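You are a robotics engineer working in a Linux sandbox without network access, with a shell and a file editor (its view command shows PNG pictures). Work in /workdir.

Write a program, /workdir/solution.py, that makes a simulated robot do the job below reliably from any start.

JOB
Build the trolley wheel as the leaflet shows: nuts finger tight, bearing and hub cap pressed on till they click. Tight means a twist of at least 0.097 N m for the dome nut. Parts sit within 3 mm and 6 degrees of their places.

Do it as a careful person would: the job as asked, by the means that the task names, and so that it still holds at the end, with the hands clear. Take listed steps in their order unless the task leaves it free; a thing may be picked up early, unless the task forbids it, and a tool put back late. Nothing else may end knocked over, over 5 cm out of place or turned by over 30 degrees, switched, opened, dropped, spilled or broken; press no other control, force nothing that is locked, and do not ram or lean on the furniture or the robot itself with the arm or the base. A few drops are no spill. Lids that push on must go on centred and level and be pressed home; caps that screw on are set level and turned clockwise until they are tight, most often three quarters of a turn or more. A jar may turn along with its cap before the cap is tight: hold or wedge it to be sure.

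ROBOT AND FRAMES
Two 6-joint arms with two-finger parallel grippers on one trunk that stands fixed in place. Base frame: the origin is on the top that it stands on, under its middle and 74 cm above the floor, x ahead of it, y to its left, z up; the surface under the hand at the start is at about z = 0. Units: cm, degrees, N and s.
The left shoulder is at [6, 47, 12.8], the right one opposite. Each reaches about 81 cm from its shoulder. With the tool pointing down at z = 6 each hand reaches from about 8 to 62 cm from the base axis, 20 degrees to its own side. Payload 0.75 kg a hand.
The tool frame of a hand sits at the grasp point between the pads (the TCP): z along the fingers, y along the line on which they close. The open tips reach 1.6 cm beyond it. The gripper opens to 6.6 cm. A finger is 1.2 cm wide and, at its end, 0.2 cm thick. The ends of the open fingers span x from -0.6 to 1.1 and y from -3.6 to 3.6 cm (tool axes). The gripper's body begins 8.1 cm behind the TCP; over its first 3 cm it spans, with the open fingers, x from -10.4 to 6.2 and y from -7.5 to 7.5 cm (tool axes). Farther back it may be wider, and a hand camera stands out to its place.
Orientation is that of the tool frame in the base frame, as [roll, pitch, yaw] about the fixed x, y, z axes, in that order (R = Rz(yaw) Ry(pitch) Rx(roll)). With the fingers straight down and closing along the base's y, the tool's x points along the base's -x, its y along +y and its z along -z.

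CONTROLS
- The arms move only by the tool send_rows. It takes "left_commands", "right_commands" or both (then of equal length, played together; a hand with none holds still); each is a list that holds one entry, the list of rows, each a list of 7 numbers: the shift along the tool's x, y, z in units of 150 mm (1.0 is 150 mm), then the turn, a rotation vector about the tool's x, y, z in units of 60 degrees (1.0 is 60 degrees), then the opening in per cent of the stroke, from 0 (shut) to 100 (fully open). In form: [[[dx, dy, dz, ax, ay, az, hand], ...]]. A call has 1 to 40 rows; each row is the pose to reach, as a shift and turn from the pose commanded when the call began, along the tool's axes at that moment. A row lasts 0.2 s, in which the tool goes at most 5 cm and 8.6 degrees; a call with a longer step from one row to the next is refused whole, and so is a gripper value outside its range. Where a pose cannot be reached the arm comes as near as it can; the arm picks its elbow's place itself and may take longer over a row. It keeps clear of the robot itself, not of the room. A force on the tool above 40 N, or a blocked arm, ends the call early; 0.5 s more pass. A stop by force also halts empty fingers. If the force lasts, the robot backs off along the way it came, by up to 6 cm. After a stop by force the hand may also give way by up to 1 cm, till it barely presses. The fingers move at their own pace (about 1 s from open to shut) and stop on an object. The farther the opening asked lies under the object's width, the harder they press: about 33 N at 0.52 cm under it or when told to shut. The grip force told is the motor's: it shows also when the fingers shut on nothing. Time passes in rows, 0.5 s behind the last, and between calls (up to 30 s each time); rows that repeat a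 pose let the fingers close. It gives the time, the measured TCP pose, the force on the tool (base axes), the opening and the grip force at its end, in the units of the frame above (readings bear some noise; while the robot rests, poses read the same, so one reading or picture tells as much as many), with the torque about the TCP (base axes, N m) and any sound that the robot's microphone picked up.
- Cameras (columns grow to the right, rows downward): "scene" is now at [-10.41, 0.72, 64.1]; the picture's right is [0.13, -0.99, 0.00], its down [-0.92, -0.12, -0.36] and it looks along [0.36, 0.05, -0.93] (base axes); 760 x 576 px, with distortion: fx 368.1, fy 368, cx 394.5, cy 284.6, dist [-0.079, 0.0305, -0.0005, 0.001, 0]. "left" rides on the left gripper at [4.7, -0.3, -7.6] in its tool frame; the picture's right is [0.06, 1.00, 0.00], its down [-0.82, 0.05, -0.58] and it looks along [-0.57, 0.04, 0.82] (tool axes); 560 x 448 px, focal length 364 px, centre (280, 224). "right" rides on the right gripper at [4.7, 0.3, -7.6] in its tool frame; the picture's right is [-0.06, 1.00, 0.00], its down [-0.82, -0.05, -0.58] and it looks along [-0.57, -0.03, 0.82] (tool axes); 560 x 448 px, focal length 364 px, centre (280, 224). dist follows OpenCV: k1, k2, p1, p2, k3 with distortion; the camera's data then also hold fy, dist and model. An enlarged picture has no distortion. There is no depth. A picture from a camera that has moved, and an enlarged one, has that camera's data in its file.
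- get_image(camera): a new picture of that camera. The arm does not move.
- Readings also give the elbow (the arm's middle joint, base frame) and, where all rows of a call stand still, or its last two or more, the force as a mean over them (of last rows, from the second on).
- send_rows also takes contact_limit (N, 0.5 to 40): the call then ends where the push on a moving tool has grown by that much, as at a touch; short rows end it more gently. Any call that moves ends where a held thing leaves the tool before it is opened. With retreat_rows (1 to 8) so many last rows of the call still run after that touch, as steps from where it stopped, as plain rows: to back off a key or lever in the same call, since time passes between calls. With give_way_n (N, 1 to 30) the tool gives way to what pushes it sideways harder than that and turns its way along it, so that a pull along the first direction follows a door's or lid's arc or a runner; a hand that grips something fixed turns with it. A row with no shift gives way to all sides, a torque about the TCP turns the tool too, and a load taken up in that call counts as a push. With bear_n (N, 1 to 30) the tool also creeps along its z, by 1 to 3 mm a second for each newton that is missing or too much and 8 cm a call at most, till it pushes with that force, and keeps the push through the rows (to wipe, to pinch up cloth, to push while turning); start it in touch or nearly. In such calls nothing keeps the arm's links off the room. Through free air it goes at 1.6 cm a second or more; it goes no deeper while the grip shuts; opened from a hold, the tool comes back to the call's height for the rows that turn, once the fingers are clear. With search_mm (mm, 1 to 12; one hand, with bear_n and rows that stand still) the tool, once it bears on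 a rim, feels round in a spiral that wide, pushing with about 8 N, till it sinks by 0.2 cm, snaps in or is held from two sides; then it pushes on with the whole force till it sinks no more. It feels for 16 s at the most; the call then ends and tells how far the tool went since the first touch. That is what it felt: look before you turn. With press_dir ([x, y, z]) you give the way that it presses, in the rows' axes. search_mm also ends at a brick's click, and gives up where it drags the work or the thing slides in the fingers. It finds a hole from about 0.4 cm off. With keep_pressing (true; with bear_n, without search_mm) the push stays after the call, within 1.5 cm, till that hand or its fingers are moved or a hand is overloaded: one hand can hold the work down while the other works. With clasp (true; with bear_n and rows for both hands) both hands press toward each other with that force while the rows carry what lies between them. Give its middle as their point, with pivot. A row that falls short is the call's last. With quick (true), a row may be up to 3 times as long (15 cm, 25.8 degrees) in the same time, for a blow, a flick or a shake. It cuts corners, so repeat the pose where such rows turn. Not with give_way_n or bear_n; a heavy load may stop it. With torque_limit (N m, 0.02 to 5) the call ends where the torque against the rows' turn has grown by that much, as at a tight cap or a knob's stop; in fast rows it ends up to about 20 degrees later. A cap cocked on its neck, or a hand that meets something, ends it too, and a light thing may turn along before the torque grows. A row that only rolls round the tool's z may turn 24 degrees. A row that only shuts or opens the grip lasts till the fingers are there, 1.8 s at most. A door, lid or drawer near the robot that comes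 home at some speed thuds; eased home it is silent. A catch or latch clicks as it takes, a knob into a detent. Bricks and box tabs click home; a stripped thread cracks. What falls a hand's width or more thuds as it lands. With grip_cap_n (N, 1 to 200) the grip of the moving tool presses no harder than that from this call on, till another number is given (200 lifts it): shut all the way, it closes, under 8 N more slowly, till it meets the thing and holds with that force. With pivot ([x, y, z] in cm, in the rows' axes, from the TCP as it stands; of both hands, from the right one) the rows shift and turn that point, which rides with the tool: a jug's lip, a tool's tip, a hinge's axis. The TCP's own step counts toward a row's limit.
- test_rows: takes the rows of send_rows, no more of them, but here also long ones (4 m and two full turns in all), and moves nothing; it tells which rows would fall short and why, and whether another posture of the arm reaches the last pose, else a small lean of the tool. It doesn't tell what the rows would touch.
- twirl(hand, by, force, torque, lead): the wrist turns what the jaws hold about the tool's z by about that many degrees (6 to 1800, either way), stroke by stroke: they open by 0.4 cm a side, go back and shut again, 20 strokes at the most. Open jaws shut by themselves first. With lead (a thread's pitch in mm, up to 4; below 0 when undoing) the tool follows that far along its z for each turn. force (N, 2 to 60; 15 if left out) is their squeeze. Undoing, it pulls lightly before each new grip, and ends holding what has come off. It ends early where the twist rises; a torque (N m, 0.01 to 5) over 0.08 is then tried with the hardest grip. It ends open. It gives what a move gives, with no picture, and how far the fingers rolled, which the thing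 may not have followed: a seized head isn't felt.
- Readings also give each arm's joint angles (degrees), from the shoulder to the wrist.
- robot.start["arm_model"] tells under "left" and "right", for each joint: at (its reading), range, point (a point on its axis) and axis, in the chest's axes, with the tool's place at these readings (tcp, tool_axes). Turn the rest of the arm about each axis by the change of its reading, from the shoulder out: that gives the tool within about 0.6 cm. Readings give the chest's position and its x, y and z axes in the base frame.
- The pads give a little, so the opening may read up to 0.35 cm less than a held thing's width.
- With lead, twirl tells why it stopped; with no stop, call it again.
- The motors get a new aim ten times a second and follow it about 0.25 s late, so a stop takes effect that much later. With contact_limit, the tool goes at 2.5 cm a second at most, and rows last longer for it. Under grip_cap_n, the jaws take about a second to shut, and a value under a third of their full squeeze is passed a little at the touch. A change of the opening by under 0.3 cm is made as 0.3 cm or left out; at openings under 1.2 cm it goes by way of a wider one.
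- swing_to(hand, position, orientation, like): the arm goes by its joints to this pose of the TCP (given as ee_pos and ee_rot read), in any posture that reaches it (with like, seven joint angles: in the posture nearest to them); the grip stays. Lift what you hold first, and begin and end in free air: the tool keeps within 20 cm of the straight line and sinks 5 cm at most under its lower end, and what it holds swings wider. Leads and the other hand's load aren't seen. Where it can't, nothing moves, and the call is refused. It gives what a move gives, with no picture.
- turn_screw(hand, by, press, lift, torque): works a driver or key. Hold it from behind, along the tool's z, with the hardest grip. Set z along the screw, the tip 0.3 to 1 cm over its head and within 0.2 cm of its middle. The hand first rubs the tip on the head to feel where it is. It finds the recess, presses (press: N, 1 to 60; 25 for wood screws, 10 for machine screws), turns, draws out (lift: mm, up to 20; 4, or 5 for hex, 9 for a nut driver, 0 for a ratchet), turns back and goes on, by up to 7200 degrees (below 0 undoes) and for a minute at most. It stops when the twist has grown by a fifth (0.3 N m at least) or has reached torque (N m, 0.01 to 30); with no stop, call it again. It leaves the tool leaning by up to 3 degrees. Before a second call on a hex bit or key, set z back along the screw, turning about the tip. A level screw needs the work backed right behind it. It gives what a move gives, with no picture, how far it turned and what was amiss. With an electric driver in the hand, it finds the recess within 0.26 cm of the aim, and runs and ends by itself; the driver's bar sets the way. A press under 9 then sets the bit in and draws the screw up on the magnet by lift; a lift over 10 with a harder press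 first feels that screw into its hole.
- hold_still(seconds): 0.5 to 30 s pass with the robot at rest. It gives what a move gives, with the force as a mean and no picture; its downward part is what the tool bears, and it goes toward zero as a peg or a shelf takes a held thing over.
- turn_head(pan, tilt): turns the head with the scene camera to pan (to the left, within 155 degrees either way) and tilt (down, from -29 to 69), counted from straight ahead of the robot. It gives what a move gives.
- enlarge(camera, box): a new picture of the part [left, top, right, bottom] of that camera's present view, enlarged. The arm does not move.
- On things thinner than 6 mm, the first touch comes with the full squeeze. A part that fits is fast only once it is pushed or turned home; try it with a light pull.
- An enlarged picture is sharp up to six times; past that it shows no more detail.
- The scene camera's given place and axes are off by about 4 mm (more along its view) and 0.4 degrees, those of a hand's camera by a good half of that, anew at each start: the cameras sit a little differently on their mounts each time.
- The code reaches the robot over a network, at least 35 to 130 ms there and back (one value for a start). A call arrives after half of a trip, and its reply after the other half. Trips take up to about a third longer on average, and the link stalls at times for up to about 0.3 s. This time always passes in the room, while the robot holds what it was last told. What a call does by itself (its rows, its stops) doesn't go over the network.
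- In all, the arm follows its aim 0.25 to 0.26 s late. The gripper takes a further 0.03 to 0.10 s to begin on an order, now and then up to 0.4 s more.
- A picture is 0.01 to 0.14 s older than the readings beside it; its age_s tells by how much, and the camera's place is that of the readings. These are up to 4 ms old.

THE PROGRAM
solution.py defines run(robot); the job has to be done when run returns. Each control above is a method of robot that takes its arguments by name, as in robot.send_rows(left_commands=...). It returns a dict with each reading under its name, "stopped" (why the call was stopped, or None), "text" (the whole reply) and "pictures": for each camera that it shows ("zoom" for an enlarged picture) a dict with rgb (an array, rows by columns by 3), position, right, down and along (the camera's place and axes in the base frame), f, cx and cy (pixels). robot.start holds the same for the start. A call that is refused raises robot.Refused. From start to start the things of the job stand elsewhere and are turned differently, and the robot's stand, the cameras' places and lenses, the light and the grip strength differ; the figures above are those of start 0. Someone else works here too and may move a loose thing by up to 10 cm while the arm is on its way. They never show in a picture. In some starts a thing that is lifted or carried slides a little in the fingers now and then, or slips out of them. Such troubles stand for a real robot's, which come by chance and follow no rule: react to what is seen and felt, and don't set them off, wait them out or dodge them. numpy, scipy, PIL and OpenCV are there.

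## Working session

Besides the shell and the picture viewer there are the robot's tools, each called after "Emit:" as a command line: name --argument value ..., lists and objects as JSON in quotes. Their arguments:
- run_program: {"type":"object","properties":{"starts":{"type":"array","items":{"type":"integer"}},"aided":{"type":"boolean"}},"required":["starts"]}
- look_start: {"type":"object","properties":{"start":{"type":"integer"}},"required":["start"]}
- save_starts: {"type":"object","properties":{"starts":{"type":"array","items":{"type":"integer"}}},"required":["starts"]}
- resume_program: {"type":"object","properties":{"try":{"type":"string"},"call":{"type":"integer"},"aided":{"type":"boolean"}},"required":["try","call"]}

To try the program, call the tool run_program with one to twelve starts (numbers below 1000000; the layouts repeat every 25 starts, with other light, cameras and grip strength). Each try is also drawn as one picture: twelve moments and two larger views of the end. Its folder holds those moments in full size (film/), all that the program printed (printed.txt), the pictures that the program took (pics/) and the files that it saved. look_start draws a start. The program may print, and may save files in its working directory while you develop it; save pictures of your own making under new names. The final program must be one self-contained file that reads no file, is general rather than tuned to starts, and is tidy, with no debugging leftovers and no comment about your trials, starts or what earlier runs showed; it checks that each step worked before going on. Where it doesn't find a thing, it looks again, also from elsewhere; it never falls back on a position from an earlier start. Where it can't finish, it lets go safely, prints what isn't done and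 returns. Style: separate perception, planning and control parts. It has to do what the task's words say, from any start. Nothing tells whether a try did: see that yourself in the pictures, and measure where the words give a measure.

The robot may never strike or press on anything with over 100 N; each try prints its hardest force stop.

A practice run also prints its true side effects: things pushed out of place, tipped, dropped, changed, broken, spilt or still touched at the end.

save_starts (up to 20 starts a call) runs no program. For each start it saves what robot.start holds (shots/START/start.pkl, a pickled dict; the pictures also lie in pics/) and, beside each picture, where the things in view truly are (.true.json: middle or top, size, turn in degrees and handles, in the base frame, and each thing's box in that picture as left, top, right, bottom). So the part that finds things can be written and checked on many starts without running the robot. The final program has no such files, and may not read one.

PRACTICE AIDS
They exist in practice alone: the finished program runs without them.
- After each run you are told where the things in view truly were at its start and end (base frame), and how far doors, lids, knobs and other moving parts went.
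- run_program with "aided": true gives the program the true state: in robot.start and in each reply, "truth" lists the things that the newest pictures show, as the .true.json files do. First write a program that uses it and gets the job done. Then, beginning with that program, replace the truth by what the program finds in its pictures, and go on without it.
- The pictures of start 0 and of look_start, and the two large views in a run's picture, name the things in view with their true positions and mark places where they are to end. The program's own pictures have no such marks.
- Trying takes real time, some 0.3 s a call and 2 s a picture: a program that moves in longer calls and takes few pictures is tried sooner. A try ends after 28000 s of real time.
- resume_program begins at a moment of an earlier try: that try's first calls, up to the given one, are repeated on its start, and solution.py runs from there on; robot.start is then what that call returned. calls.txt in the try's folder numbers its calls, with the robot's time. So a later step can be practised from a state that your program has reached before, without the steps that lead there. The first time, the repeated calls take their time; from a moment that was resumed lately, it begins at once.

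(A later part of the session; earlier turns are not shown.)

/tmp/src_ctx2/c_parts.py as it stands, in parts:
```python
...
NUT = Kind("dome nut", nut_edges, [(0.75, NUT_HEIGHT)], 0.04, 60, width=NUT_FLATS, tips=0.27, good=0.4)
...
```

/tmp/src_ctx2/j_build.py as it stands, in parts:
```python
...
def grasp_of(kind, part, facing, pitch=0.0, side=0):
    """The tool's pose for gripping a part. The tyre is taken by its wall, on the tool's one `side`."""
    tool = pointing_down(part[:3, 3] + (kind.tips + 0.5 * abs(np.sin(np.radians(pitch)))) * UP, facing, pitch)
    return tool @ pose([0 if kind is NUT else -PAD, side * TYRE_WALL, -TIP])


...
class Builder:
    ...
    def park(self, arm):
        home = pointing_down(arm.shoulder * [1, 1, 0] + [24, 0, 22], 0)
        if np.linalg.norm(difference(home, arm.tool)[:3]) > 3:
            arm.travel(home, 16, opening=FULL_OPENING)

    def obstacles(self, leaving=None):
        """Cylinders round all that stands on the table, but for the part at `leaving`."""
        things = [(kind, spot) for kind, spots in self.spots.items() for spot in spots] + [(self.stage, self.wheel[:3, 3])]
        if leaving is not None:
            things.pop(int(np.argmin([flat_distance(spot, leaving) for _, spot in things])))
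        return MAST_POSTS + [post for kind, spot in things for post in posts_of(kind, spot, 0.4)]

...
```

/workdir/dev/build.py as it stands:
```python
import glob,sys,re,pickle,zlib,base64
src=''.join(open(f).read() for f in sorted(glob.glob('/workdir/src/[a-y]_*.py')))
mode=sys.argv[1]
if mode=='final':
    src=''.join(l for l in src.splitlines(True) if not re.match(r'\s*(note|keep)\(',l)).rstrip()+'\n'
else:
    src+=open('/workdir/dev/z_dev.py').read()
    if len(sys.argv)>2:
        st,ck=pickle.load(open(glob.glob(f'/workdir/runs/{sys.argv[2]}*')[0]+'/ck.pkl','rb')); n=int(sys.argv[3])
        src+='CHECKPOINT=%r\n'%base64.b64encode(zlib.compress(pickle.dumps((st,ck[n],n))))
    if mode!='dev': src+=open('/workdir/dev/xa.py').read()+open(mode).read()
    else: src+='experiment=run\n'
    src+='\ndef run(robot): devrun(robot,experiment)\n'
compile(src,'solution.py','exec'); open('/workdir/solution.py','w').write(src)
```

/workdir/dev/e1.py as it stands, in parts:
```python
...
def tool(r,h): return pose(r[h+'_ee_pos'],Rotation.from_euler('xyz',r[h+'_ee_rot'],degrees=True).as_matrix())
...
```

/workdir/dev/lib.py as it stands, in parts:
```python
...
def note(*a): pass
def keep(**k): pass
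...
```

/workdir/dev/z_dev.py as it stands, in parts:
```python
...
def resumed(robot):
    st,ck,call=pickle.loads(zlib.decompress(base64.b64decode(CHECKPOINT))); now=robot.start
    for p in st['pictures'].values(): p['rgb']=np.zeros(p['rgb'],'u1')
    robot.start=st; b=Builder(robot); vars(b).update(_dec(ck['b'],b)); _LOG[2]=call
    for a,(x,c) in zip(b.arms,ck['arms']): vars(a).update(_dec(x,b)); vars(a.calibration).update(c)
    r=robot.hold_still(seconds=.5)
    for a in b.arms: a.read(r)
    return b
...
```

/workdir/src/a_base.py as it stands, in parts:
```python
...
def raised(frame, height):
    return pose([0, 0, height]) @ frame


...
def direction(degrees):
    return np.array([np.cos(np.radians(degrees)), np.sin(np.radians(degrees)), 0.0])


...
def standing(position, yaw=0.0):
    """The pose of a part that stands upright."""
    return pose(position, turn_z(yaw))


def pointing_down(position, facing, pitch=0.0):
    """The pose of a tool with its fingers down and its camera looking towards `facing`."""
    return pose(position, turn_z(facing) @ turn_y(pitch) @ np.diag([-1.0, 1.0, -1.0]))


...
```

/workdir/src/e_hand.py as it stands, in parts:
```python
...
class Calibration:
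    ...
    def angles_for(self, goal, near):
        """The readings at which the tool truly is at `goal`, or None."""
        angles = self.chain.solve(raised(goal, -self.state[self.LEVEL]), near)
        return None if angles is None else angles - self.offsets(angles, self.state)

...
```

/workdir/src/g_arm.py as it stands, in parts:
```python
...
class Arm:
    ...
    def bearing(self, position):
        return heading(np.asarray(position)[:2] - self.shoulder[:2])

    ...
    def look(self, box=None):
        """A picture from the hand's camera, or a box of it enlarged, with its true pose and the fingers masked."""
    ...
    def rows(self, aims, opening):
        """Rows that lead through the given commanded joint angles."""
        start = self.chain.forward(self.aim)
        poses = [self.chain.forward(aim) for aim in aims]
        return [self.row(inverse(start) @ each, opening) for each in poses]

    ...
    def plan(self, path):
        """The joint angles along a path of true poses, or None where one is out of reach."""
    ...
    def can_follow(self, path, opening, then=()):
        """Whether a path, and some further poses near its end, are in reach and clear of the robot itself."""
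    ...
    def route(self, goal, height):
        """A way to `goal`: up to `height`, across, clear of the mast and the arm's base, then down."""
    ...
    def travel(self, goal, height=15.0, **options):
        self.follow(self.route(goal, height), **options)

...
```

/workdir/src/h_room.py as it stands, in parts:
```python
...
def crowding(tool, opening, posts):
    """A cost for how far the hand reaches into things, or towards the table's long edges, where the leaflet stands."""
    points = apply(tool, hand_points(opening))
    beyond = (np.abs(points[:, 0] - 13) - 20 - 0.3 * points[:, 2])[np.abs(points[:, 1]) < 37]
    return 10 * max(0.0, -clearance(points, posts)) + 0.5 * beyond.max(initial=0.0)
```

View /workdir/runs/041_start14/pics/000_scene.png

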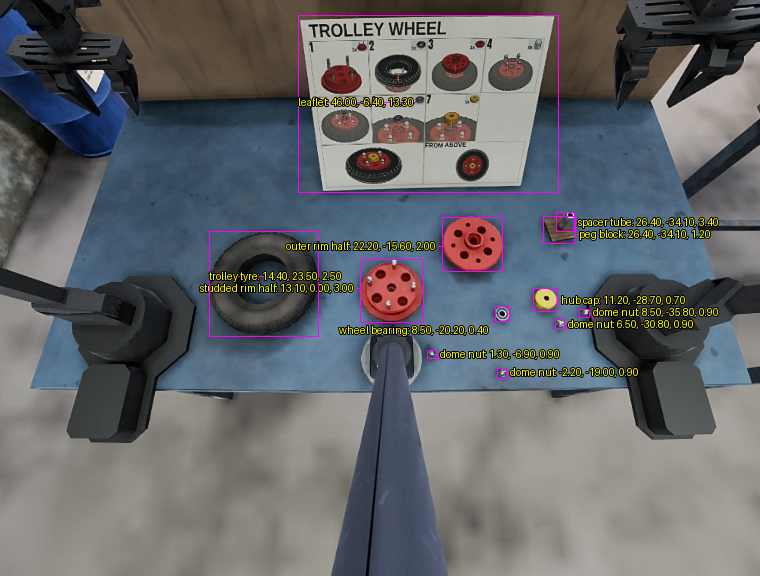

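```bash
cd /workdir && cat > /tmp/k.py <<'E'
import pickle,sys
sys.path.insert(0,'/workdir')
from solution import *
st,ck=pickle.load(open('runs/040_start14/ck.pkl','rb'))
m=st['arm_model']['right']; print(m)
E
python3 /tmp/k.py; grep -n FAILURE runs/040_start14/notes.txt
```

```text
{'at': [35.61, -15.78, 0.0, 88.43, 0.16, 107.88, 35.47], 'range': [[-175.0, 175.0], [-104.0, 70.0], [0.0, 0.0], [2.0, 178.0], [-175.0, 175.0], [-105.0, 126.0], [-175.0, 175.0]], 'point': [[6.0, -47.0, -4.8], [6.0, -47.0, 0.0], [6.0, -47.0, 0.0], [4.03, -48.41, 30.49], [19.54, -37.3, 36.46], [27.3, -31.74, 39.44], [27.21, -31.77, 28.97]], 'axis': [[0.0, 0.0, 1.0], [-0.5823, 0.813, 0.0], [0.0, 0.0, 0.0], [-0.5823, 0.813, 0.0], [0.776, 0.5558, 0.2983], [-0.583, 0.8125, 0.0027], [-0.0091, -0.0031, -1.0]], 'slides': [False, False, False, False, False, False, False], 'tcp': [27.13, -31.8, 19.47], 'tool_axes': [[-1.0, -0.0026, 0.0083], [-0.0026, 1.0, -0.0031], [-0.0083, -0.0031, -1.0]]}
159:[172] FAILURE the right hand has no room there
170:[215] FAILURE the right hand has no room there
457:[661] FAILURE the right hand has no room there
464:[701] FAILURE the right hand has no room there
471:[743] FAILURE the right hand has no room there
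478:[787] FAILURE the right hand has no room there
485:[832] FAILURE the right hand has no room there
492:[879] FAILURE the right hand has no room there
```

```bash
cd /workdir && cat > dev/x15.py <<'E'
def experiment(robot):
    b=resumed(robot); arm=b.arms[1]
    note(np.degrees(arm.angles), arm.tool[:3,3])
    def why(path,opening):
        t=arm.plan(path)
        if t is None:
            a=arm.angles
            for g in path:
                a2=arm.calibration.angles_for(g,a)
                if a2 is None: return 'noIK'
                a=a2
                if np.any(a<arm.chain.low+.05) or np.any(a>arm.chain.high-.05): return 'limit %s at %s'%(np.degrees(a).round(),g[:3,3])
        picked=np.unique(np.linspace(0,len(path)-1,30).round().astype(int))
        try: r=robot.test_rows(right_commands=[arm.rows([t[k] for k in picked],opening)])
        except robot.Refused as e: return 'REF %s'%e
        return str(np.degrees(t[-1]).round())+' %d '%len(picked)+' | '.join(l for l in r['text'].split('\n') if not l.startswith(('clock','left_','right_','chest','head pan')))[:330]
    spot=np.array([8.5,-35.8,0]); part=standing(spot,0)
    for twist in (0,30,60,90,120,150,-30,-60,-90,-120,-150):
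        for pitch in (0,15,30,45,-15,-30):
            g=grasp_of(NUT,part,arm.bearing(spot)+twist,pitch)
            note(twist,pitch,'crowd',round(crowding(g,2.8,b.obstacles(spot)),1),why(arm.route(raised(g,3.5),11)+[g],2.8))
E
python3 dev/build.py dev/x15.py 040_start14 190
```

```text
(no output)
```

Emit:
resume_program --try "040_start14" --call 190 --aided true

```text
start 14: the program ran to its end; ended at 250 s after 60 calls; force stops 0; side effects: none; picture: runs/042_start14/film.png
truly, at the start (base frame, cm): studded rim half middle [13.1, 0.0, 3.0], turned -8.0 degrees; trolley tyre middle [14.4, 23.5, 2.5], turned -98.0 degrees; outer rim half middle [22.2, -15.6, 2.0], turned -80.0 degrees; spacer tube middle [26.4, -34.1, 3.4], turned -78.0 degrees; dome nut middle [1.3, -6.9, 0.9], turned -99.0 degrees; dome nut middle [-2.2, -19.0, 0.9], turned -102.0 degrees; dome nut middle [6.5, -30.8, 0.9], turned -78.0 degrees; dome nut middle [8.5, -35.8, 0.9], turned -87.0 degrees; wheel bearing middle [8.5, -20.2, 0.4], turned -56.0 degrees; hub cap middle [11.2, -28.7, 0.7], turned -83.0 degrees; peg block middle [26.4, -34.1, 1.2], turned -78.0 degrees; leaflet middle [46.0, -6.4, 13.3], turned -88.0 degrees
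truly, at the end (base frame, cm): studded rim half middle [16.2, 1.2, 3.0], turned -7.0 degrees; trolley tyre middle [16.3, 1.2, 2.6], turned -102.0 degrees; outer rim half middle [16.2, 1.2, 4.6], turned -97.0 degrees; spacer tube middle [26.4, -34.1, 3.4], turned -78.0 degrees; dome nut middle [1.3, -6.9, 0.9], turned -99.0 degrees; dome nut middle [-2.2, -19.0, 0.9], turned -102.0 degrees; dome nut middle [6.5, -30.8, 0.9], turned -78.0 degrees; dome nut middle [8.5, -35.8, 0.9], turned -87.0 degrees; wheel bearing middle [8.5, -20.2, 0.4], turned -56.0 degrees; hub cap middle [11.2, -28.7, 0.7], turned -83.0 degrees; peg block middle [26.4, -34.1, 1.2], turned -78.0 degrees
```

```bash
cd /workdir && sed -E 's/ +/ /g; s/^\[[0-9]+\] //' runs/042_start14/notes.txt | cut -c1-250
```

```text
[ 77.68 -30.55 145.28 2.3 78.92 -0.21] [ 8.61 -34.89 10.08]
0 0 crowd 8.6 [ 77. -34. 164. 2. 48. 0.] 4 right hand would fall short: row 2, 3, 4 (row 2: the arm would meet the robot's body; short by 0.7 cm and 2.0 degrees; no clear posture reaches the last pose from here; it does with the tool turned by [-29.0
0 15 crowd 0.0 [ 77. -18. 156. 2. 56. 0.] 3 right hand would fall short: row 2, 3 (row 2: the arm would meet the robot's body; short by 1.3 cm and 0.0 degrees; no clear posture reaches the last pose from here; it does with the tool turned by [-13.0, 
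0 30 crowd 0.0 [ 77. -4. 147. 2. 65. 0.] 4 right hand would fall short: row 3, 4 (row 3: the arm would meet the robot's body; short by 0.9 cm and 3.0 degrees; another posture of the arm reaches the last pose)
0 45 crowd 0.0 [ 77. 10. 139. 2. 74. 0.] 17 every row is in reach
0 -15 crowd 30.1 [ 77. -51. 172. 2. 43. 0.] 6 right hand would fall short: row 3, 4, 5, 6 (row 3: the arm would meet the robot's body; short by 0.4 cm and 3.0 degrees; no clear posture reaches the last pose from here)
0 -30 crowd 44.6 limit [ 77. -79. 180. 3. 49. 0.] at [ 8.45 -36.02 1.96]
30 0 crowd 12.1 [ 77. -34. 164. 2. 48. -30.] 7 right hand would fall short: row 2, 3, 4, 5, 6, 7 (row 2: the arm would meet the robot's body; short by 0.3 cm and 2.0 degrees; no clear posture reaches the last pose from here)
30 15 crowd 4.9 [ 87. -19. 157. -4. 55. -16.] 6 right hand would fall short: row 2, 3, 4, 5, 6 (row 2: the arm would meet the robot's body; short by 0.7 cm and 4.0 degrees; no clear posture reaches the last pose from here)
30 30 crowd 4.1 [ 91. -5. 149. -6. 64. -10.] 7 right hand would fall short: row 2, 3, 4, 5, 6, 7 (row 2: the arm would meet the robot's body; short by 0.4 cm and 3.0 degrees; no clear posture reaches the last pose from here)
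30 45 crowd 2.9 [ 94. 9. 141. -7. 73. -6.] 21 right hand would fall short: row 18, 19, 20, 21 (row 18: the arm would meet the robot's body; short by 1.9 cm and 0.0 degrees; no clear posture reaches the last pose from here; it does with the tool turne
30 -15 crowd 25.4 [ 58. -46. 171. 18. 46. -58.] 8 right hand would fall short: row 3, 4, 5, 6, 7, 8 (row 3: the arm would meet the robot's body; short by 0.5 cm and 4.0 degrees; no clear posture reaches the last pose from here)
30 -30 crowd 41.3 limit [ 14. -48. 176. 38. 58. -112.] at [ 8.57 -36.02 1.96]
60 0 crowd 28.3 [ 77. -34. 164. 2. 48. -60.] 30 right hand would fall short: row 27, 28, 29, 30 (row 27: the arm would meet the robot's body; short by 0.4 cm and 0.0 degrees; no clear posture reaches the last pose from here)
60 15 crowd 7.9 [ 96. -22. 159. -10. 54. -33.] 20 right hand would fall short: row 17, 18, 19, 20 (row 17: the arm would meet the robot's body; short by 2.2 cm and 0.0 degrees; no clear posture reaches the last pose from here)
60 30 crowd 6.9 [106. -9. 153. -14. 61. -20.] 30 right hand would fall short: row 27, 28, 29, 30 (row 27: the arm would meet the robot's body; short by 2.4 cm and 0.0 degrees; no clear posture reaches the last pose from here)
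60 45 crowd 7.1 [112. 5. 147. -16. 70. -12.] 30 right hand would fall short: row 27, 28, 29, 30 (row 27: the arm would meet the robot's body; short by 1.9 cm and 0.0 degrees; no clear posture reaches the last pose from here)
60 -15 crowd 38.3 [ 52. -37. 167. 22. 49. -98.] 30 right hand would fall short: row 27, 28, 29, 30 (row 27: the arm would meet the robot's body; short by 1.5 cm and 0.0 degrees; no clear posture reaches the last pose from here)
60 -30 crowd 39.1 [ 23. -28. 168. 35. 56. -136.] 30 right hand would fall short: row 27, 28, 29, 30 (row 27: the arm would meet the robot's body; short by 0.7 cm and 0.0 degrees; no clear posture reaches the last pose from here)
90 0 crowd 15.2 [ 77. -34. 164. 2. 48. -90.] 30 right hand would fall short: row 28, 29, 30 (row 28: the arm would meet the robot's body; short by 2.2 cm and 0.0 degrees; no clear posture reaches the last pose from here)
90 15 crowd 24.8 [103. -28. 163. -14. 52. -53.] 25 right hand would fall short: row 22, 23, 24, 25 (row 22: the arm would meet the robot's body; short by 2.9 cm and 0.0 degrees; no clear posture reaches the last pose from here)
90 30 crowd 20.7 [120. -15. 160. -23. 58. -29.] 30 right hand would fall short: row 28, 29, 30 (row 28: the arm would meet the robot's body; short by 3.1 cm and 0.0 degrees; no clear posture reaches the last pose from here)
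90 45 crowd 8.0 [130. 0. 155. -25. 65. -16.] 30 right hand would fall short: row 26, 27, 28, 29, 30 (row 26: the arm would meet the robot's body; short by 0.4 cm and 0.0 degrees; no clear posture reaches the last pose from here)
90 -15 crowd 23.6 [ 54. -29. 163. 20. 52. -124.] 30 right hand would fall short: row 28, 29, 30 (row 28: the arm would meet the robot's body; short by 1.7 cm and 0.0 degrees; no clear posture reaches the last pose from here)
90 -30 crowd 22.8 [ 35. -17. 160. 28. 59. -149.] 30 right hand would fall short: row 28, 29, 30 (row 28: the arm would meet the robot's body; short by 1.4 cm and 0.0 degrees; no clear posture reaches the last pose from here)
120 0 crowd 28.3 [ 77. -34. 164. 2. 48. -120.] 30 right hand would fall short: row 27, 28, 29, 30 (row 27: the arm would meet the robot's body; short by 1.3 cm and 0.0 degrees; no clear posture reaches the last pose from here)
120 15 crowd 40.1 [106. -37. 167. -17. 50. -78.] 30 right hand would fall short: row 27, 28, 29, 30 (row 27: the arm would meet the robot's body; short by 2.0 cm and 0.0 degrees; no clear posture reaches the last pose from here)
120 30 crowd 36.8 [134. -26. 168. -29. 56. -41.] 30 right hand would fall short: row 27, 28, 29, 30 (row 27: the arm would meet the robot's body; short by 2.1 cm and 0.0 degrees; no clear posture reaches the last pose from here)
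120 45 crowd 36.9 [151. -8. 165. -33. 61. -18.] 30 right hand would fall short: row 27, 28, 29, 30 (row 27: the arm would meet the robot's body; short by 1.0 cm and 0.0 degrees; no clear posture reaches the last pose from here)
120 -15 crowd 13.0 [ 60. -24. 160. 15. 55. -145.] 30 right hand would fall short: row 28, 29, 30 (row 28: the arm would meet the robot's body; short by 1.1 cm and 0.0 degrees; no clear posture reaches the last pose from here)
120 -30 crowd 7.0 [ 49. -10. 154. 20. 62. -159.] 30 right hand would fall short: row 29, 30 (row 29: the arm would meet the robot's body; short by 2.1 cm and 0.0 degrees; no clear posture reaches the last pose from here)
150 0 crowd 27.3 [ 77. -34. 164. 2. 48. -150.] 30 right hand would fall short: row 28, 29, 30 (row 28: the arm would meet the robot's body; short by 1.9 cm and 0.0 degrees; no clear posture reaches the last pose from here)
150 15 crowd 27.6 [ 99. -47. 171. -13. 47. -117.] 30 right hand would fall short: row 28, 29, 30 (row 28: the arm would meet the robot's body; short by 2.5 cm and 0.0 degrees; no clear posture reaches the last pose from here)
150 30 crowd 44.5 limit [145. -47. 176. -32. 59. -62.] at [ 7.99 -36.35 1.66]
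150 45 crowd 44.7 limit [180. -53. 164. -30. 100. -45.] at [ 7.77 -36.6 11. ]
150 -15 crowd 24.2 [ 68. -21. 157. 9. 56. -163.] 30 right hand would fall short: row 29, 30 (row 29: the arm would meet the robot's body; short by 2.0 cm and 0.0 degrees; no clear posture reaches the last pose from here)
150 -30 crowd 4.1 [ 63. -6. 150. 11. 65. -169.] 30 right hand would fall short: row 29, 30 (row 29: the arm would meet the robot's body; short by 1.7 cm and 0.0 degrees; no clear posture reaches the last pose from here)
-30 0 crowd 12.1 [ 77. -34. 164. 3. 48. 30.] 7 right hand would fall short: row 2, 3, 4, 5, 6, 7 (row 2: the arm would meet the robot's body; short by 0.5 cm and 4.0 degrees; no clear posture reaches the last pose from here)
-30 15 crowd 4.9 [ 67. -19. 157. 9. 55. 17.] 7 right hand would fall short: row 2, 3, 4, 5, 6, 7 (row 2: the arm would meet the robot's body; short by 0.5 cm and 4.0 degrees; no clear posture reaches the last pose from here)
-30 30 crowd 4.1 [ 62. -5. 149. 11. 64. 10.] 7 right hand would fall short: row 2, 3, 4, 5, 6, 7 (row 2: the arm would meet the robot's body; short by 0.5 cm and 4.0 degrees; no clear posture reaches the last pose from here)
-30 45 crowd 2.9 [ 60. 9. 141. 12. 73. 7.] 21 right hand would fall short: row 18, 19, 20, 21 (row 18: the arm would meet the robot's body; short by 1.3 cm and 0.0 degrees; no clear posture reaches the last pose from here; it does with the tool turne
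-30 -15 crowd 25.4 [ 96. -46. 171. -13. 46. 59.] 9 right hand would fall short: row 3, 4, 5, 6, 7, 8, 9 (row 3: the arm would meet the robot's body; short by 0.7 cm and 6.0 degrees; no clear posture reaches the last pose from here)
-30 -30 crowd 41.3 limit [140. -48. 176. -33. 58. 113.] at [ 8.35 -35.97 1.96]
-60 0 crowd 28.3 [ 77. -34. 164. 3. 48. 60.] 21 right hand would fall short: row 18, 19, 20, 21 (row 18: the arm would meet the robot's body; short by 1.8 cm and 0.0 degrees; no clear posture reaches the last pose from here)
-60 15 crowd 7.9 [ 58. -22. 159. 14. 54. 34.] 30 right hand would fall short: row 28, 29, 30 (row 28: the arm would meet the robot's body; short by 2.9 cm and 0.0 degrees; no clear posture reaches the last pose from here)
-60 30 crowd 6.9 [ 48. -9. 153. 19. 61. 20.] 30 right hand would fall short: row 28, 29, 30 (row 28: the arm would meet the robot's body; short by 2.8 cm and 0.0 degrees; no clear posture reaches the last pose from here)
-60 45 crowd 7.1 [ 42. 5. 147. 21. 70. 13.] 30 right hand would fall short: row 27, 28, 29, 30 (row 27: the arm would meet the robot's body; short by 1.7 cm and 0.0 degrees; no clear posture reaches the last pose from here)
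-60 -15 crowd 38.3 [102. -37. 167. -17. 49. 98.] 30 right hand would fall short: row 27, 28, 29, 30 (row 27: the arm would meet the robot's body; short by 1.9 cm and 0.0 degrees; no clear posture reaches the last pose from here)
-60 -30 crowd 39.1 [131. -28. 168. -30. 56. 136.] 30 right hand would fall short: row 27, 28, 29, 30 (row 27: the arm would meet the robot's body; short by 2.6 cm and 0.0 degrees; no clear posture reaches the last pose from here)
-90 0 crowd 15.2 [ 77. -34. 164. 3. 48. 90.] 26 right hand would fall short: row 23, 24, 25, 26 (row 23: the arm would meet the robot's body; short by 2.3 cm and 0.0 degrees; no clear posture reaches the last pose from here)
-90 15 crowd 24.8 [ 51. -28. 163. 19. 52. 53.] 30 right hand would fall short: row 29, 30 (row 29: the arm would meet the robot's body; short by 5.6 cm and 0.0 degrees; no clear posture reaches the last pose from here)
-90 30 crowd 20.7 [ 34. -15. 160. 27. 58. 30.] 30 right hand would fall short: row 29, 30 (row 29: the arm would meet the robot's body; short by 5.6 cm and 0.0 degrees; no clear posture reaches the last pose from here)
-90 45 crowd 7.9 [ 24. 0. 155. 30. 65. 16.] 30 right hand would fall short: row 28, 29, 30 (row 28: the arm would meet the robot's body; short by 1.6 cm and 0.0 degrees; no clear posture reaches the last pose from here)
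-90 -15 crowd 23.6 [100. -29. 163. -15. 52. 125.] 30 right hand would fall short: row 28, 29, 30 (row 28: the arm would meet the robot's body; short by 2.8 cm and 0.0 degrees; no clear posture reaches the last pose from here)
-90 -30 crowd 22.8 [119. -17. 160. -23. 59. 149.] 30 right hand would fall short: row 28, 29, 30 (row 28: the arm would meet the robot's body; short by 3.2 cm and 0.0 degrees; no clear posture reaches the last pose from here)
-120 0 crowd 28.3 [ 77. -34. 164. 3. 48. 120.] 30 right hand would fall short: row 27, 28, 29, 30 (row 27: the arm would meet the robot's body; short by 1.4 cm and 0.0 degrees; no clear posture reaches the last pose from here)
-120 15 crowd 40.1 [ 48. -37. 167. 22. 50. 79.] 30 right hand would fall short: row 29, 30 (row 29: the arm would meet the robot's body; short by 2.7 cm and 0.0 degrees; no clear posture reaches the last pose from here)
-120 30 crowd 36.8 [ 20. -26. 168. 34. 56. 42.] 30 right hand would fall short: row 29, 30 (row 29: the arm would meet the robot's body; short by 3.0 cm and 0.0 degrees; no clear posture reaches the last pose from here)
-120 45 crowd 36.9 [ 3. -8. 165. 38. 61. 18.] 30 right hand would fall short: row 28, 29, 30 (row 28: the arm would meet the robot's body; short by 1.8 cm and 0.0 degrees; no clear posture reaches the last pose from here)
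-120 -15 crowd 13.0 [ 94. -24. 160. -10. 55. 145.] 30 right hand would fall short: row 28, 29, 30 (row 28: the arm would meet the robot's body; short by 2.6 cm and 0.0 degrees; no clear posture reaches the last pose from here)
-120 -30 crowd 7.0 [105. -10. 154. -15. 62. 160.] 30 right hand would fall short: row 29, 30 (row 29: the arm would meet the robot's body; short by 3.8 cm and 0.0 degrees; no clear posture reaches the last pose from here)
-150 0 crowd 27.3 [ 77. -34. 164. 3. 48. 150.] 30 right hand would fall short: row 28, 29, 30 (row 28: the arm would meet the robot's body; short by 1.9 cm and 0.0 degrees; no clear posture reaches the last pose from here)
-150 15 crowd 27.6 [ 54. -47. 171. 18. 47. 118.] 30 right hand would fall short: row 29, 30 (row 29: the arm would meet the robot's body; short by 1.9 cm and 0.0 degrees; no clear posture reaches the last pose from here)
-150 30 crowd 44.5 limit [ 9. -47. 176. 37. 59. 62.] at [ 8.72 -36.51 1.66]
-150 45 crowd 44.7 limit [-26. -20. 176. 38. 61. 20.] at [ 8.82 -36.83 1.42]
-150 -15 crowd 24.2 [ 86. -21. 157. -4. 56. 163.] 30 right hand would fall short: row 28, 29, 30 (row 28: the arm would meet the robot's body; short by 2.4 cm and 0.0 degrees; no clear posture reaches the last pose from here)
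-150 -30 crowd 4.1 [ 91. -6. 150. -6. 65. 170.] 30 right hand would fall short: row 29, 30 (row 29: the arm would meet the robot's body; short by 2.4 cm and 0.0 degrees; no clear posture reaches the last pose from here)
real 13.13 cpu 2.93 MB 92
```

```bash
cd /workdir && cat > dev/x15.py <<'E'
def experiment(robot):
    b=resumed(robot); arm=b.arms[1]
    def ok(g,opening): return arm.can_follow(arm.route(raised(g,3.5),11),opening,[raised(g,1.5),g])
    for twist,pitches in [(0,(0,15,30,35,38,42,45)),(10,(35,38,42,45)),(-10,(35,38,42,45)),(20,(38,45)),(-20,(38,45)),(160,(-30,-40,-50)),(-160,(-30,-40,-50)),(140,(-40,-50))]:
        for pitch in pitches:
            lo,hi=8.0,20.0
            for _ in range(6):
                r=(lo+hi)/2; spot=arm.shoulder*[1,1,0]+r*direction(77)
                if ok(grasp_of(NUT,standing(spot),77+twist,pitch),2.8): hi=r
                else: lo=r
            note(twist,pitch,'least reach',hi)
    b.park(arm); l=b.arms[0]
    arm.travel(pointing_down([25,-8,16],0),18); l.travel(pointing_down([25,22,22],-90,-55),22)
    p=l.look(); cv2.imwrite('hand.png',p.rgb[...,::-1].astype('u1')); keep(picture=p,tool=arm.tool)
E
python3 dev/build.py dev/x15.py 040_start14 190; sed -n 1,80p src/b_edges.py; cat dev/lib.py
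```

```text
# ======================================================================================
# Perception: pictures and edge fitting
# ======================================================================================
class Picture:
    """One picture with its camera. `camera` is the camera's pose in the base frame."""

    def __init__(self, data):
        self.rgb = np.asarray(data["rgb"], np.float32)
        self.height, self.width = self.rgb.shape[:2]
        self.focal = np.array([data["f"], data.get("fy", data["f"])], float)
        self.centre = np.array([data["cx"], data["cy"]], float) - 0.5
        self.dist = data.get("dist")
        u, _, v = np.linalg.svd(np.c_[data["right"], data["down"], data["along"]])
        self.camera = pose(data["position"], u @ v)
        self.hidden = np.zeros((self.height, self.width), np.float32)
        self._channels = {}

    def project(self, points):
        """Pixels of points given in the camera's frame."""
        depth = np.maximum(points[..., 2:], 0.5)
        xy = np.clip(points[..., :2] / depth, -3, 3)
        if self.dist is not None:
            k1, k2, p1, p2, k3 = self.dist
            x, y = xy[..., 0], xy[..., 1]
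            r2 = x * x + y * y
            gain = 1 + r2 * (k1 + r2 * (k2 + r2 * k3))
            xy = np.stack([x * gain + 2 * p1 * x * y + p2 * (r2 + 2 * x * x),
                           y * gain + p1 * (r2 + 2 * y * y) + 2 * p2 * x * y], -1)
        return xy * self.focal + self.centre

    def pixels(self, points):
        """Pixels of points given in the base frame."""
        return self.project(apply(inverse(self.camera), points))

    def shows(self, pixels, margin=1.0):
        u, v = pixels[..., 0], pixels[..., 1]
        inside = (u > margin) & (u < self.width - 1 - margin) & (v > margin) & (v < self.height - 1 - margin)
        return inside & (sample(self.hidden, pixels) < 0.01)

    def box_round(self, point, radius):
        """The box to enlarge so as to show `radius` cm round a point; None if that takes the whole view."""
        size = np.array([self.width, self.height])
        depth = max(apply(inverse(self.camera), point)[2], 1.0)
        half = size / self.height * max(1.15 * radius * self.focal[0] / depth, self.height / 10)
        if half[1] > 0.45 * self.height:
            return None
        middle = np.clip(self.pixels(point), half, size - half)
        return [int(value) for value in np.r_[middle - half, middle + half]]

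    def hide(self, points):
        """Marks the outline of points in the camera's frame as blocked from view."""
        hull = cv2.convexHull(self.project(points).astype(np.float32))
        cv2.fillConvexPoly(self.hidden, np.round(hull).astype(np.int32), 1.0)

    def hide_part(self, kind, part):
        """Marks a small part, at a pose in the base frame, as blocked from view."""
        ring = (kind.posts[0][0] + 0.15) * spokes(16)
        self.hide(apply(inverse(self.camera) @ part, np.r_[ring - 0.1 * UP, ring + kind.height * UP]))

    def channel(self, name):
        if name not in self._channels:
            r, g, b = cv2.split(cv2.GaussianBlur(self.rgb, (0, 0), 0.7))
            self._channels[name] = {
                "R": lambda: r,
                "grey": lambda: (r + g + b) / 3,
                "steel": lambda: np.minimum(r, b),
                "red": lambda: r - (g + b) / 2,
                "yellow": lambda: (r + g) / 2 - b,
                "blue": lambda: 60 * np.log((b + 8) / (r + 8)),
                "colour": lambda: np.maximum(b - 0.6 * r, r - 0.6 * b),
                "log": lambda: 100 * np.log((r + g + b) / 3 + 20),
            }[name]()
        return self._channels[name]

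    def slopes(self, name, blur, border):
        """The gradient of a channel, blurred by some pixels, inside a border of zeros."""
        image = cv2.GaussianBlur(self.channel(name), (0, 0), 0.6 * blur)
        slope = np.dstack([cv2.Sobel(image, -1, 1, 0), cv2.Sobel(image, -1, 0, 1)]) * blur / 3
        slope[cv2.dilate(self.hidden, np.ones((3, 3))) > 0] = 0
        return np.pad(slope, ((border, border), (border, border), (0, 0)))
import glob,pickle,sys
for _f in sorted(glob.glob('/workdir/src/[a-y]_*.py')): exec(compile(open(_f).read(),_f,'exec'))
sys.path.insert(0,'/workdir/dev')
from mont import mont
np.set_printoptions(precision=2,suppress=True,linewidth=170)
def draw(pic,place=None,edges_of=None,k=1,im=None,col=(0,255,0)):
    if im is None:
        im=pic.rgb[...,::-1].copy(); im[...,0]+=60*pic.hidden
        im=cv2.resize(np.clip(im,0,255).astype('u1'),None,fx=k,fy=k,interpolation=cv2.INTER_CUBIC)
    if place is not None:
        for e in edges_of(inverse(place)[:3,3]):
            for u in pic.project(apply(place,e.points)): cv2.circle(im,tuple(int(v) for v in np.round(((u+.5)*k-.5)*16)),12,col,-1,cv2.LINE_AA,4)
    return im
def toolpose(r,h): return pose(r[h+'_ee_pos'],Rotation.from_euler('xyz',r[h+'_ee_rot'],degrees=True).as_matrix())
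def plot(x,y,c=None,title='',W=560,H=150,line=True):
    x,y=np.asarray(x,float),np.asarray(y,float); im=np.full((H,W,3),255,'u1'); lo,hi=y.min(),y.max()+1e-6
    px=45+(x-x.min())/(np.ptp(x)+1e-9)*(W-55); py=H-10-(y-lo)/(hi-lo)*(H-22)
    for v in np.linspace(lo,hi,4):
        yy=int(H-10-(v-lo)/(hi-lo)*(H-22)); cv2.line(im,(45,yy),(W,yy),(220,220,220)); cv2.putText(im,f'{v:.2f}',(0,yy+4),0,.4,(0,0,0))
    if line: cv2.polylines(im,[np.c_[px,py].astype('i4')],False,(150,150,150))
    for i in range(len(x)): cv2.circle(im,(int(px[i]),int(py[i])),3,(0,0,0) if c is None else c[i],-1)
    cv2.putText(im,title+f' [{x.min():.1f}..{x.max():.1f}]',(60,10),0,.4,(0,100,0)); return im
def note(*a): pass
def keep(**k): pass
def unpic(d):
    p=Picture.__new__(Picture); p.rgb=d['rgb'].astype('f4'); p.height,p.width=p.rgb.shape[:2]; p.focal=d['focal'];p.centre=d['centre'];p.camera=d['camera'];p.dist=d['dist'];p._channels={}
    p.hidden=np.unpackbits(d['hidden'])[:p.height*p.width].reshape(p.height,p.width).astype('f4'); return p
def kept(run):
    f=open(glob.glob(f'/workdir/runs/{run}*')[0]+'/keep.pkl','rb'); K=[]
    while f.peek(1): K+=pickle.load(f)
    for k in K:
        if 'pic' in k: k['pic']=unpic(k['pic'])
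    return K
```

Emit:
resume_program --try "040_start14" --call 190 --aided true

```text
start 14: the program ran to its end; ended at 275 s after 140 calls; force stops 0; side effects: none; picture: runs/043_start14/film.png
truly, at the start (base frame, cm): studded rim half middle [13.1, 0.0, 3.0], turned -8.0 degrees; trolley tyre middle [14.4, 23.5, 2.5], turned -98.0 degrees; outer rim half middle [22.2, -15.6, 2.0], turned -80.0 degrees; spacer tube middle [26.4, -34.1, 3.4], turned -78.0 degrees; dome nut middle [1.3, -6.9, 0.9], turned -99.0 degrees; dome nut middle [-2.2, -19.0, 0.9], turned -102.0 degrees; dome nut middle [6.5, -30.8, 0.9], turned -78.0 degrees; dome nut middle [8.5, -35.8, 0.9], turned -87.0 degrees; wheel bearing middle [8.5, -20.2, 0.4], turned -56.0 degrees; hub cap middle [11.2, -28.7, 0.7], turned -83.0 degrees; peg block middle [26.4, -34.1, 1.2], turned -78.0 degrees; leaflet middle [46.0, -6.4, 13.3], turned -88.0 degrees
truly, at the end (base frame, cm): studded rim half middle [16.2, 1.2, 3.0], turned -7.0 degrees; trolley tyre middle [16.3, 1.2, 2.6], turned -102.0 degrees; outer rim half middle [16.2, 1.2, 4.6], turned -97.0 degrees; spacer tube middle [26.4, -34.1, 3.4], turned -78.0 degrees; dome nut middle [1.3, -6.9, 0.9], turned -99.0 degrees; dome nut middle [-2.2, -19.0, 0.9], turned -102.0 degrees; dome nut middle [6.5, -30.8, 0.9], turned -78.0 degrees; dome nut middle [8.5, -35.8, 0.9], turned -87.0 degrees; wheel bearing middle [8.5, -20.2, 0.4], turned -56.0 degrees; hub cap middle [11.2, -28.7, 0.7], turned -83.0 degrees; leaflet middle [46.0, -6.4, 13.3], turned -88.0 degrees; peg block middle [26.4, -34.1, 1.2], turned -78.0 degrees
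```

```bash
cd /workdir && sed -E 's/ +/ /g; s/^\[[0-9]+\] //' runs/043_start14/notes.txt | grep -v moved| cut -c1-200; ls runs/043_start14
```

```text
0 0 least reach 15.5
0 15 least reach 11.94
0 30 least reach 11.75
0 35 least reach 11.56
0 38 least reach 11.56
0 42 least reach 11.56
0 45 least reach 11.56
10 35 least reach 11.94
10 38 least reach 11.75
10 42 least reach 11.94
10 45 least reach 11.94
-10 35 least reach 12.12
-10 38 least reach 11.94
-10 42 least reach 12.12
-10 45 least reach 12.12
20 38 least reach 12.5
20 45 least reach 12.69
-20 38 least reach 12.31
-20 45 least reach 12.5
160 -30 least reach 13.81
160 -40 least reach 19.44
160 -50 least reach 20.0
-160 -30 least reach 15.5
-160 -40 least reach 20.0
-160 -50 least reach 20.0
140 -40 least reach 13.25
140 -50 least reach 12.88
real 40.83 cpu 4.58 MB 101
calls.txt
ck.pkl
film
film.png
hand.png
keep.pkl
notes.txt
pics
printed.txt
solution.py
```

View /workdir/runs/043_start14/hand.png

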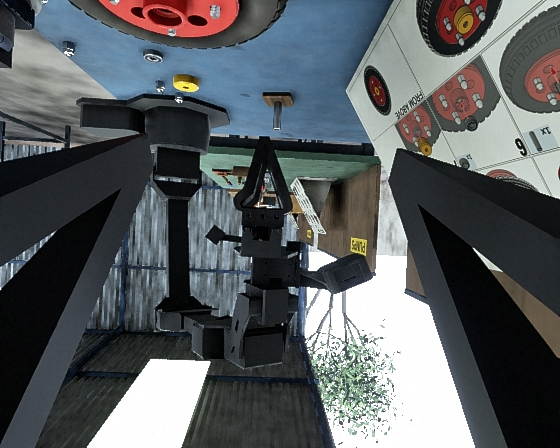

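```bash
cd /workdir; head -5 runs/039_start14/calls.txt | cut -c1-250; grep -n -i -E "stop" runs/039_start14/calls.txt | cut -c1-260 | head -14; echo; grep -n -i stop runs/039_start22/calls.txt | cut -c1-260 | head -5; tail -5 runs/039_start22/calls.txt | cut -c1-200; grep -n -i stop runs/039_start21/calls.txt | cut -c1-260; grep -h -B6 -A3 "was stopped" runs/034_start186/notes.txt | cut -c1-420 | head -40; python3 - <<'E'
import json,glob
for s in (0,50,75):
    f=glob.glob(f'/workdir/shots/{s}/**/*scene*.true.json',recursive=True)
    if f: d=json.load(open(f[0])); d=d if isinstance(d,list) else list(d.values())[0]; print(s,str(d)[:300])
E
```

```text
1 0.8 s swing_to
2 2.5 s send_rows
3 3.3 s swing_to
4 6.1 s send_rows
5 6.2 s get_image

139 196.8 s send_rows
140 197.9 s send_rows
141 199.5 s send_rows
142 200.8 s send_rows
143 202.6 s send_rows
[453] TEXT send_rows {} ['stopped in row 3 (left hand): the force on the tool passed its limit at 40 N (the readings are from after the stop); the commanded pose is now the measured one']
[453] force [-0.8, 2.4, -2.0] [[ 0.05 -0.21  0.19  0.01 -0.51  0.15]
 [ 0.05 -0.15  0.37 -0.04 -0.74  0.16]
 [ 0.05 -0.1   0.54 -0.09 -0.97  0.19]
 [ 0.06 -0.05  0.71 -0.13 -1.2   0.22]
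 [ 0.06 -0.05  0.71 -0.13 -1.2   0.22]]
[453] FAILURE the left arm was stopped: stopped in row 3 (left hand): the force on the tool passed its limit at 40 N (the readings are from after the stop); the commanded pose is now the measured one
[458] chose 1.05 [12.   16.    1.92] -0.0 0.42
[458] SETDOWN dome nut [12. 16.  0.] -79 0
[460] moved left [12.01 16.1   2.98] [0.01 0.1  0.05] [ 0.04  0.24  0.13 -0.08 -0.69  0.11] [  1.09   7.63  34.08  -1.1  -24.82  91.1 ]
0 0.0
50 0.0
75 0.0
```

```bash
cd /workdir && awk -F'[][]' '{if($2+0>0)n=$2+0} n>=436&&n<=453' runs/034_start186/notes.txt | sed -E 's/ +/ /g' | cut -c1-200; grep -l "was stopped" runs/0[23]*/notes.txt | while read f; do echo $f $(grep -c "was stopped" $f) $(grep -B8 -m1 "was stopped" $f | grep -E "hover miss|=====|grabbed|chose" | tail -1 | cut -c1-150); done; cat runs/039_start22/printed.txt; tail -4 runs/039_start22/calls.txt
```

```text
[437] moved left [17.66 1.89 16.81] [0. 0.09 0.04] [ 0.13 -0.22 -0.67 0. -0.01 -0.28] [ 29.39 28.67 -57.01 0.22 34.01 -63.54]
[438] locate held dome nut 0.65 17 [ 0.05 -0.02 0.04 -0.01 -0. -0. ]
[439] locate wheel 0.92 165 [16.39 1.85 0.08] 25.81 0.19
[439] learn [0. 0. 0.08] [-0.05 0.18 0. ] 0.6
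[440] moved left [14.56 5.41 9.89] [-0.12 0.02 0.11] [-0.08 -2.38 0.35 -0.1 -0.48 0.05] [ 2.7 -5.35 21.97 -0.11 -17. 2.93]
[441] moved left [14.72 5.62 9.58] [-0.2 -0.06 0.1 ] [-0.43 -2.36 0.43 0.18 -0.5 -0.54] [-0.59 -0.11 0.99 0.08 -0.94 -0.47]
[442] moved left [14.66 5.56 8.18] [-0.01 0.17 -0.1 ] [ 0.02 0.17 -0.31 0.16 0.07 0.3 ] [ 0.27 1.31 0.67 0.07 -1.95 0.27]
[443] moved left [14.96 5.72 9.57] [0.04 0.04 0.08] [-0.24 -2.29 -0.77 0.19 0.13 -0.32] [-0.4 -0.94 -1.25 0.05 2.33 -0.2 ]
[444] moved left [14.73 5.35 8.42] [ 0.06 -0.05 0.14] [ 0.1 0.05 0.26 0.08 -0.4 0.09] [ 0.44 1.38 0.52 0.06 -1.88 0.49]
[445] moved left [14.94 5.72 9.43] [ 0.02 0.03 -0.05] [-0.25 -2.32 -0.91 -0.02 0.32 -0.25] [-0.32 -1.21 -0.34 -0.04 1.6 -0.51]
[446] moved left [14.68 5.51 8.27] [ 0.01 0.12 -0.01] [ 0.08 0.25 -0.22 0.12 -0.11 0.15] [ 0.42 1.29 0.4 0.05 -1.66 0.57]
[447] refine 0.82 107 [-0.13 -0. -0.06 0.01 -0.01 -0.04]
[448] locate held dome nut 0.44 12 [-0. -0.01 -0.01 -0.01 0. -0. ]
[448] hover miss [-0.11 -0.07 -0.05] [ 0.18 -0.06 0.03] ('true', array([ 0.11, -0.01, 7.2 ]), 1)
[449] moved left [14.94 5.87 9.28] [ 0.15 0.17 -0.14] [-0.02 -2.11 -1.47 -0.15 0.78 -0.18] [-0.2 -1.03 -0.8 -0.1 1.99 -0.13]
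[450] moved left [14.54 5.35 8.11] [-0. -0.06 -0.1 ] [ 0.03 -0.12 0.15 0.08 -0.28 0.15] [ 0.64 1.48 0.36 0.05 -1.27 0.56]
[451] refine 0.81 106 [ 0.01 0.01 0.03 0.02 -0.02 0.04]
[452] locate held dome nut 0.44 12 [-0. -0.01 -0.01 -0.01 0. -0. ]
[452] hover miss [-0. 0.08 0.09] [-0.03 -0.12 0.08] ('true', array([ 0.01, -0.21, 7. ]), 1)
[453] TEXT send_rows {} ['stopped in row 3 (left hand): the force on the tool passed its limit at 40 N (the readings are from after the stop); the commanded pose is now the measured one']
[453] force [-0.8, 2.4, -2.0] [[ 0.05 -0.21 0.19 0.01 -0.51 0.15]
[453] FAILURE the left arm was stopped: stopped in row 3 (left hand): the force on the tool passed its limit at 40 N (the readings are from after the stop); the commanded pose is now the measured one
runs/028_start25/notes.txt 1 [85] chose 0.57 [18.69 2.03 11.95] 51.11 0.15
runs/028_start31/notes.txt 1 [595] hover miss [-0. 0.02 -0.05] [-0.02 0.21 -0.25] ('true', array([-0.09, 0.04, 7.3 ]), 1)
runs/028_start35/notes.txt 2
runs/030_start77/notes.txt 1
runs/030_start78/notes.txt 2
runs/030_start85/notes.txt 1
runs/032_start125/notes.txt 1
runs/033_start151/notes.txt 2
runs/033_start152/notes.txt 1
runs/033_start153/notes.txt 1
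runs/033_start155/notes.txt 1
runs/033_start156/notes.txt 1 [541] chose 9.89 [ 27.81 -34.51 1.85] 53.54 0.0
runs/033_start159/notes.txt 1
runs/034_start176/notes.txt 1
runs/034_start186/notes.txt 1 [452] hover miss [-0. 0.08 0.09] [-0.03 -0.12 0.08] ('true', array([ 0.01, -0.21, 7. ]), 1)
runs/036_start209/notes.txt 2
runs/037_start230/notes.txt 1
Stopped: the left arm was stopped: stopped in row 17 (left hand): the force on the tool passed its limit at 40 N (the readings are from after the stop); the commanded pose is now the measured one. Not done: the tyre, the outer half, the dome nuts, the spacer tube, the bearing, the hub cap.
The hands could not be parked: the left arm was stopped: stopped in row 3 (left hand): the force on the tool passed its limit at 47 N (the readings are from after the stop); the commanded pose is now the measured one.
140 197.9 s send_rows
141 199.5 s send_rows
142 200.8 s send_rows
143 202.6 s send_rows
```

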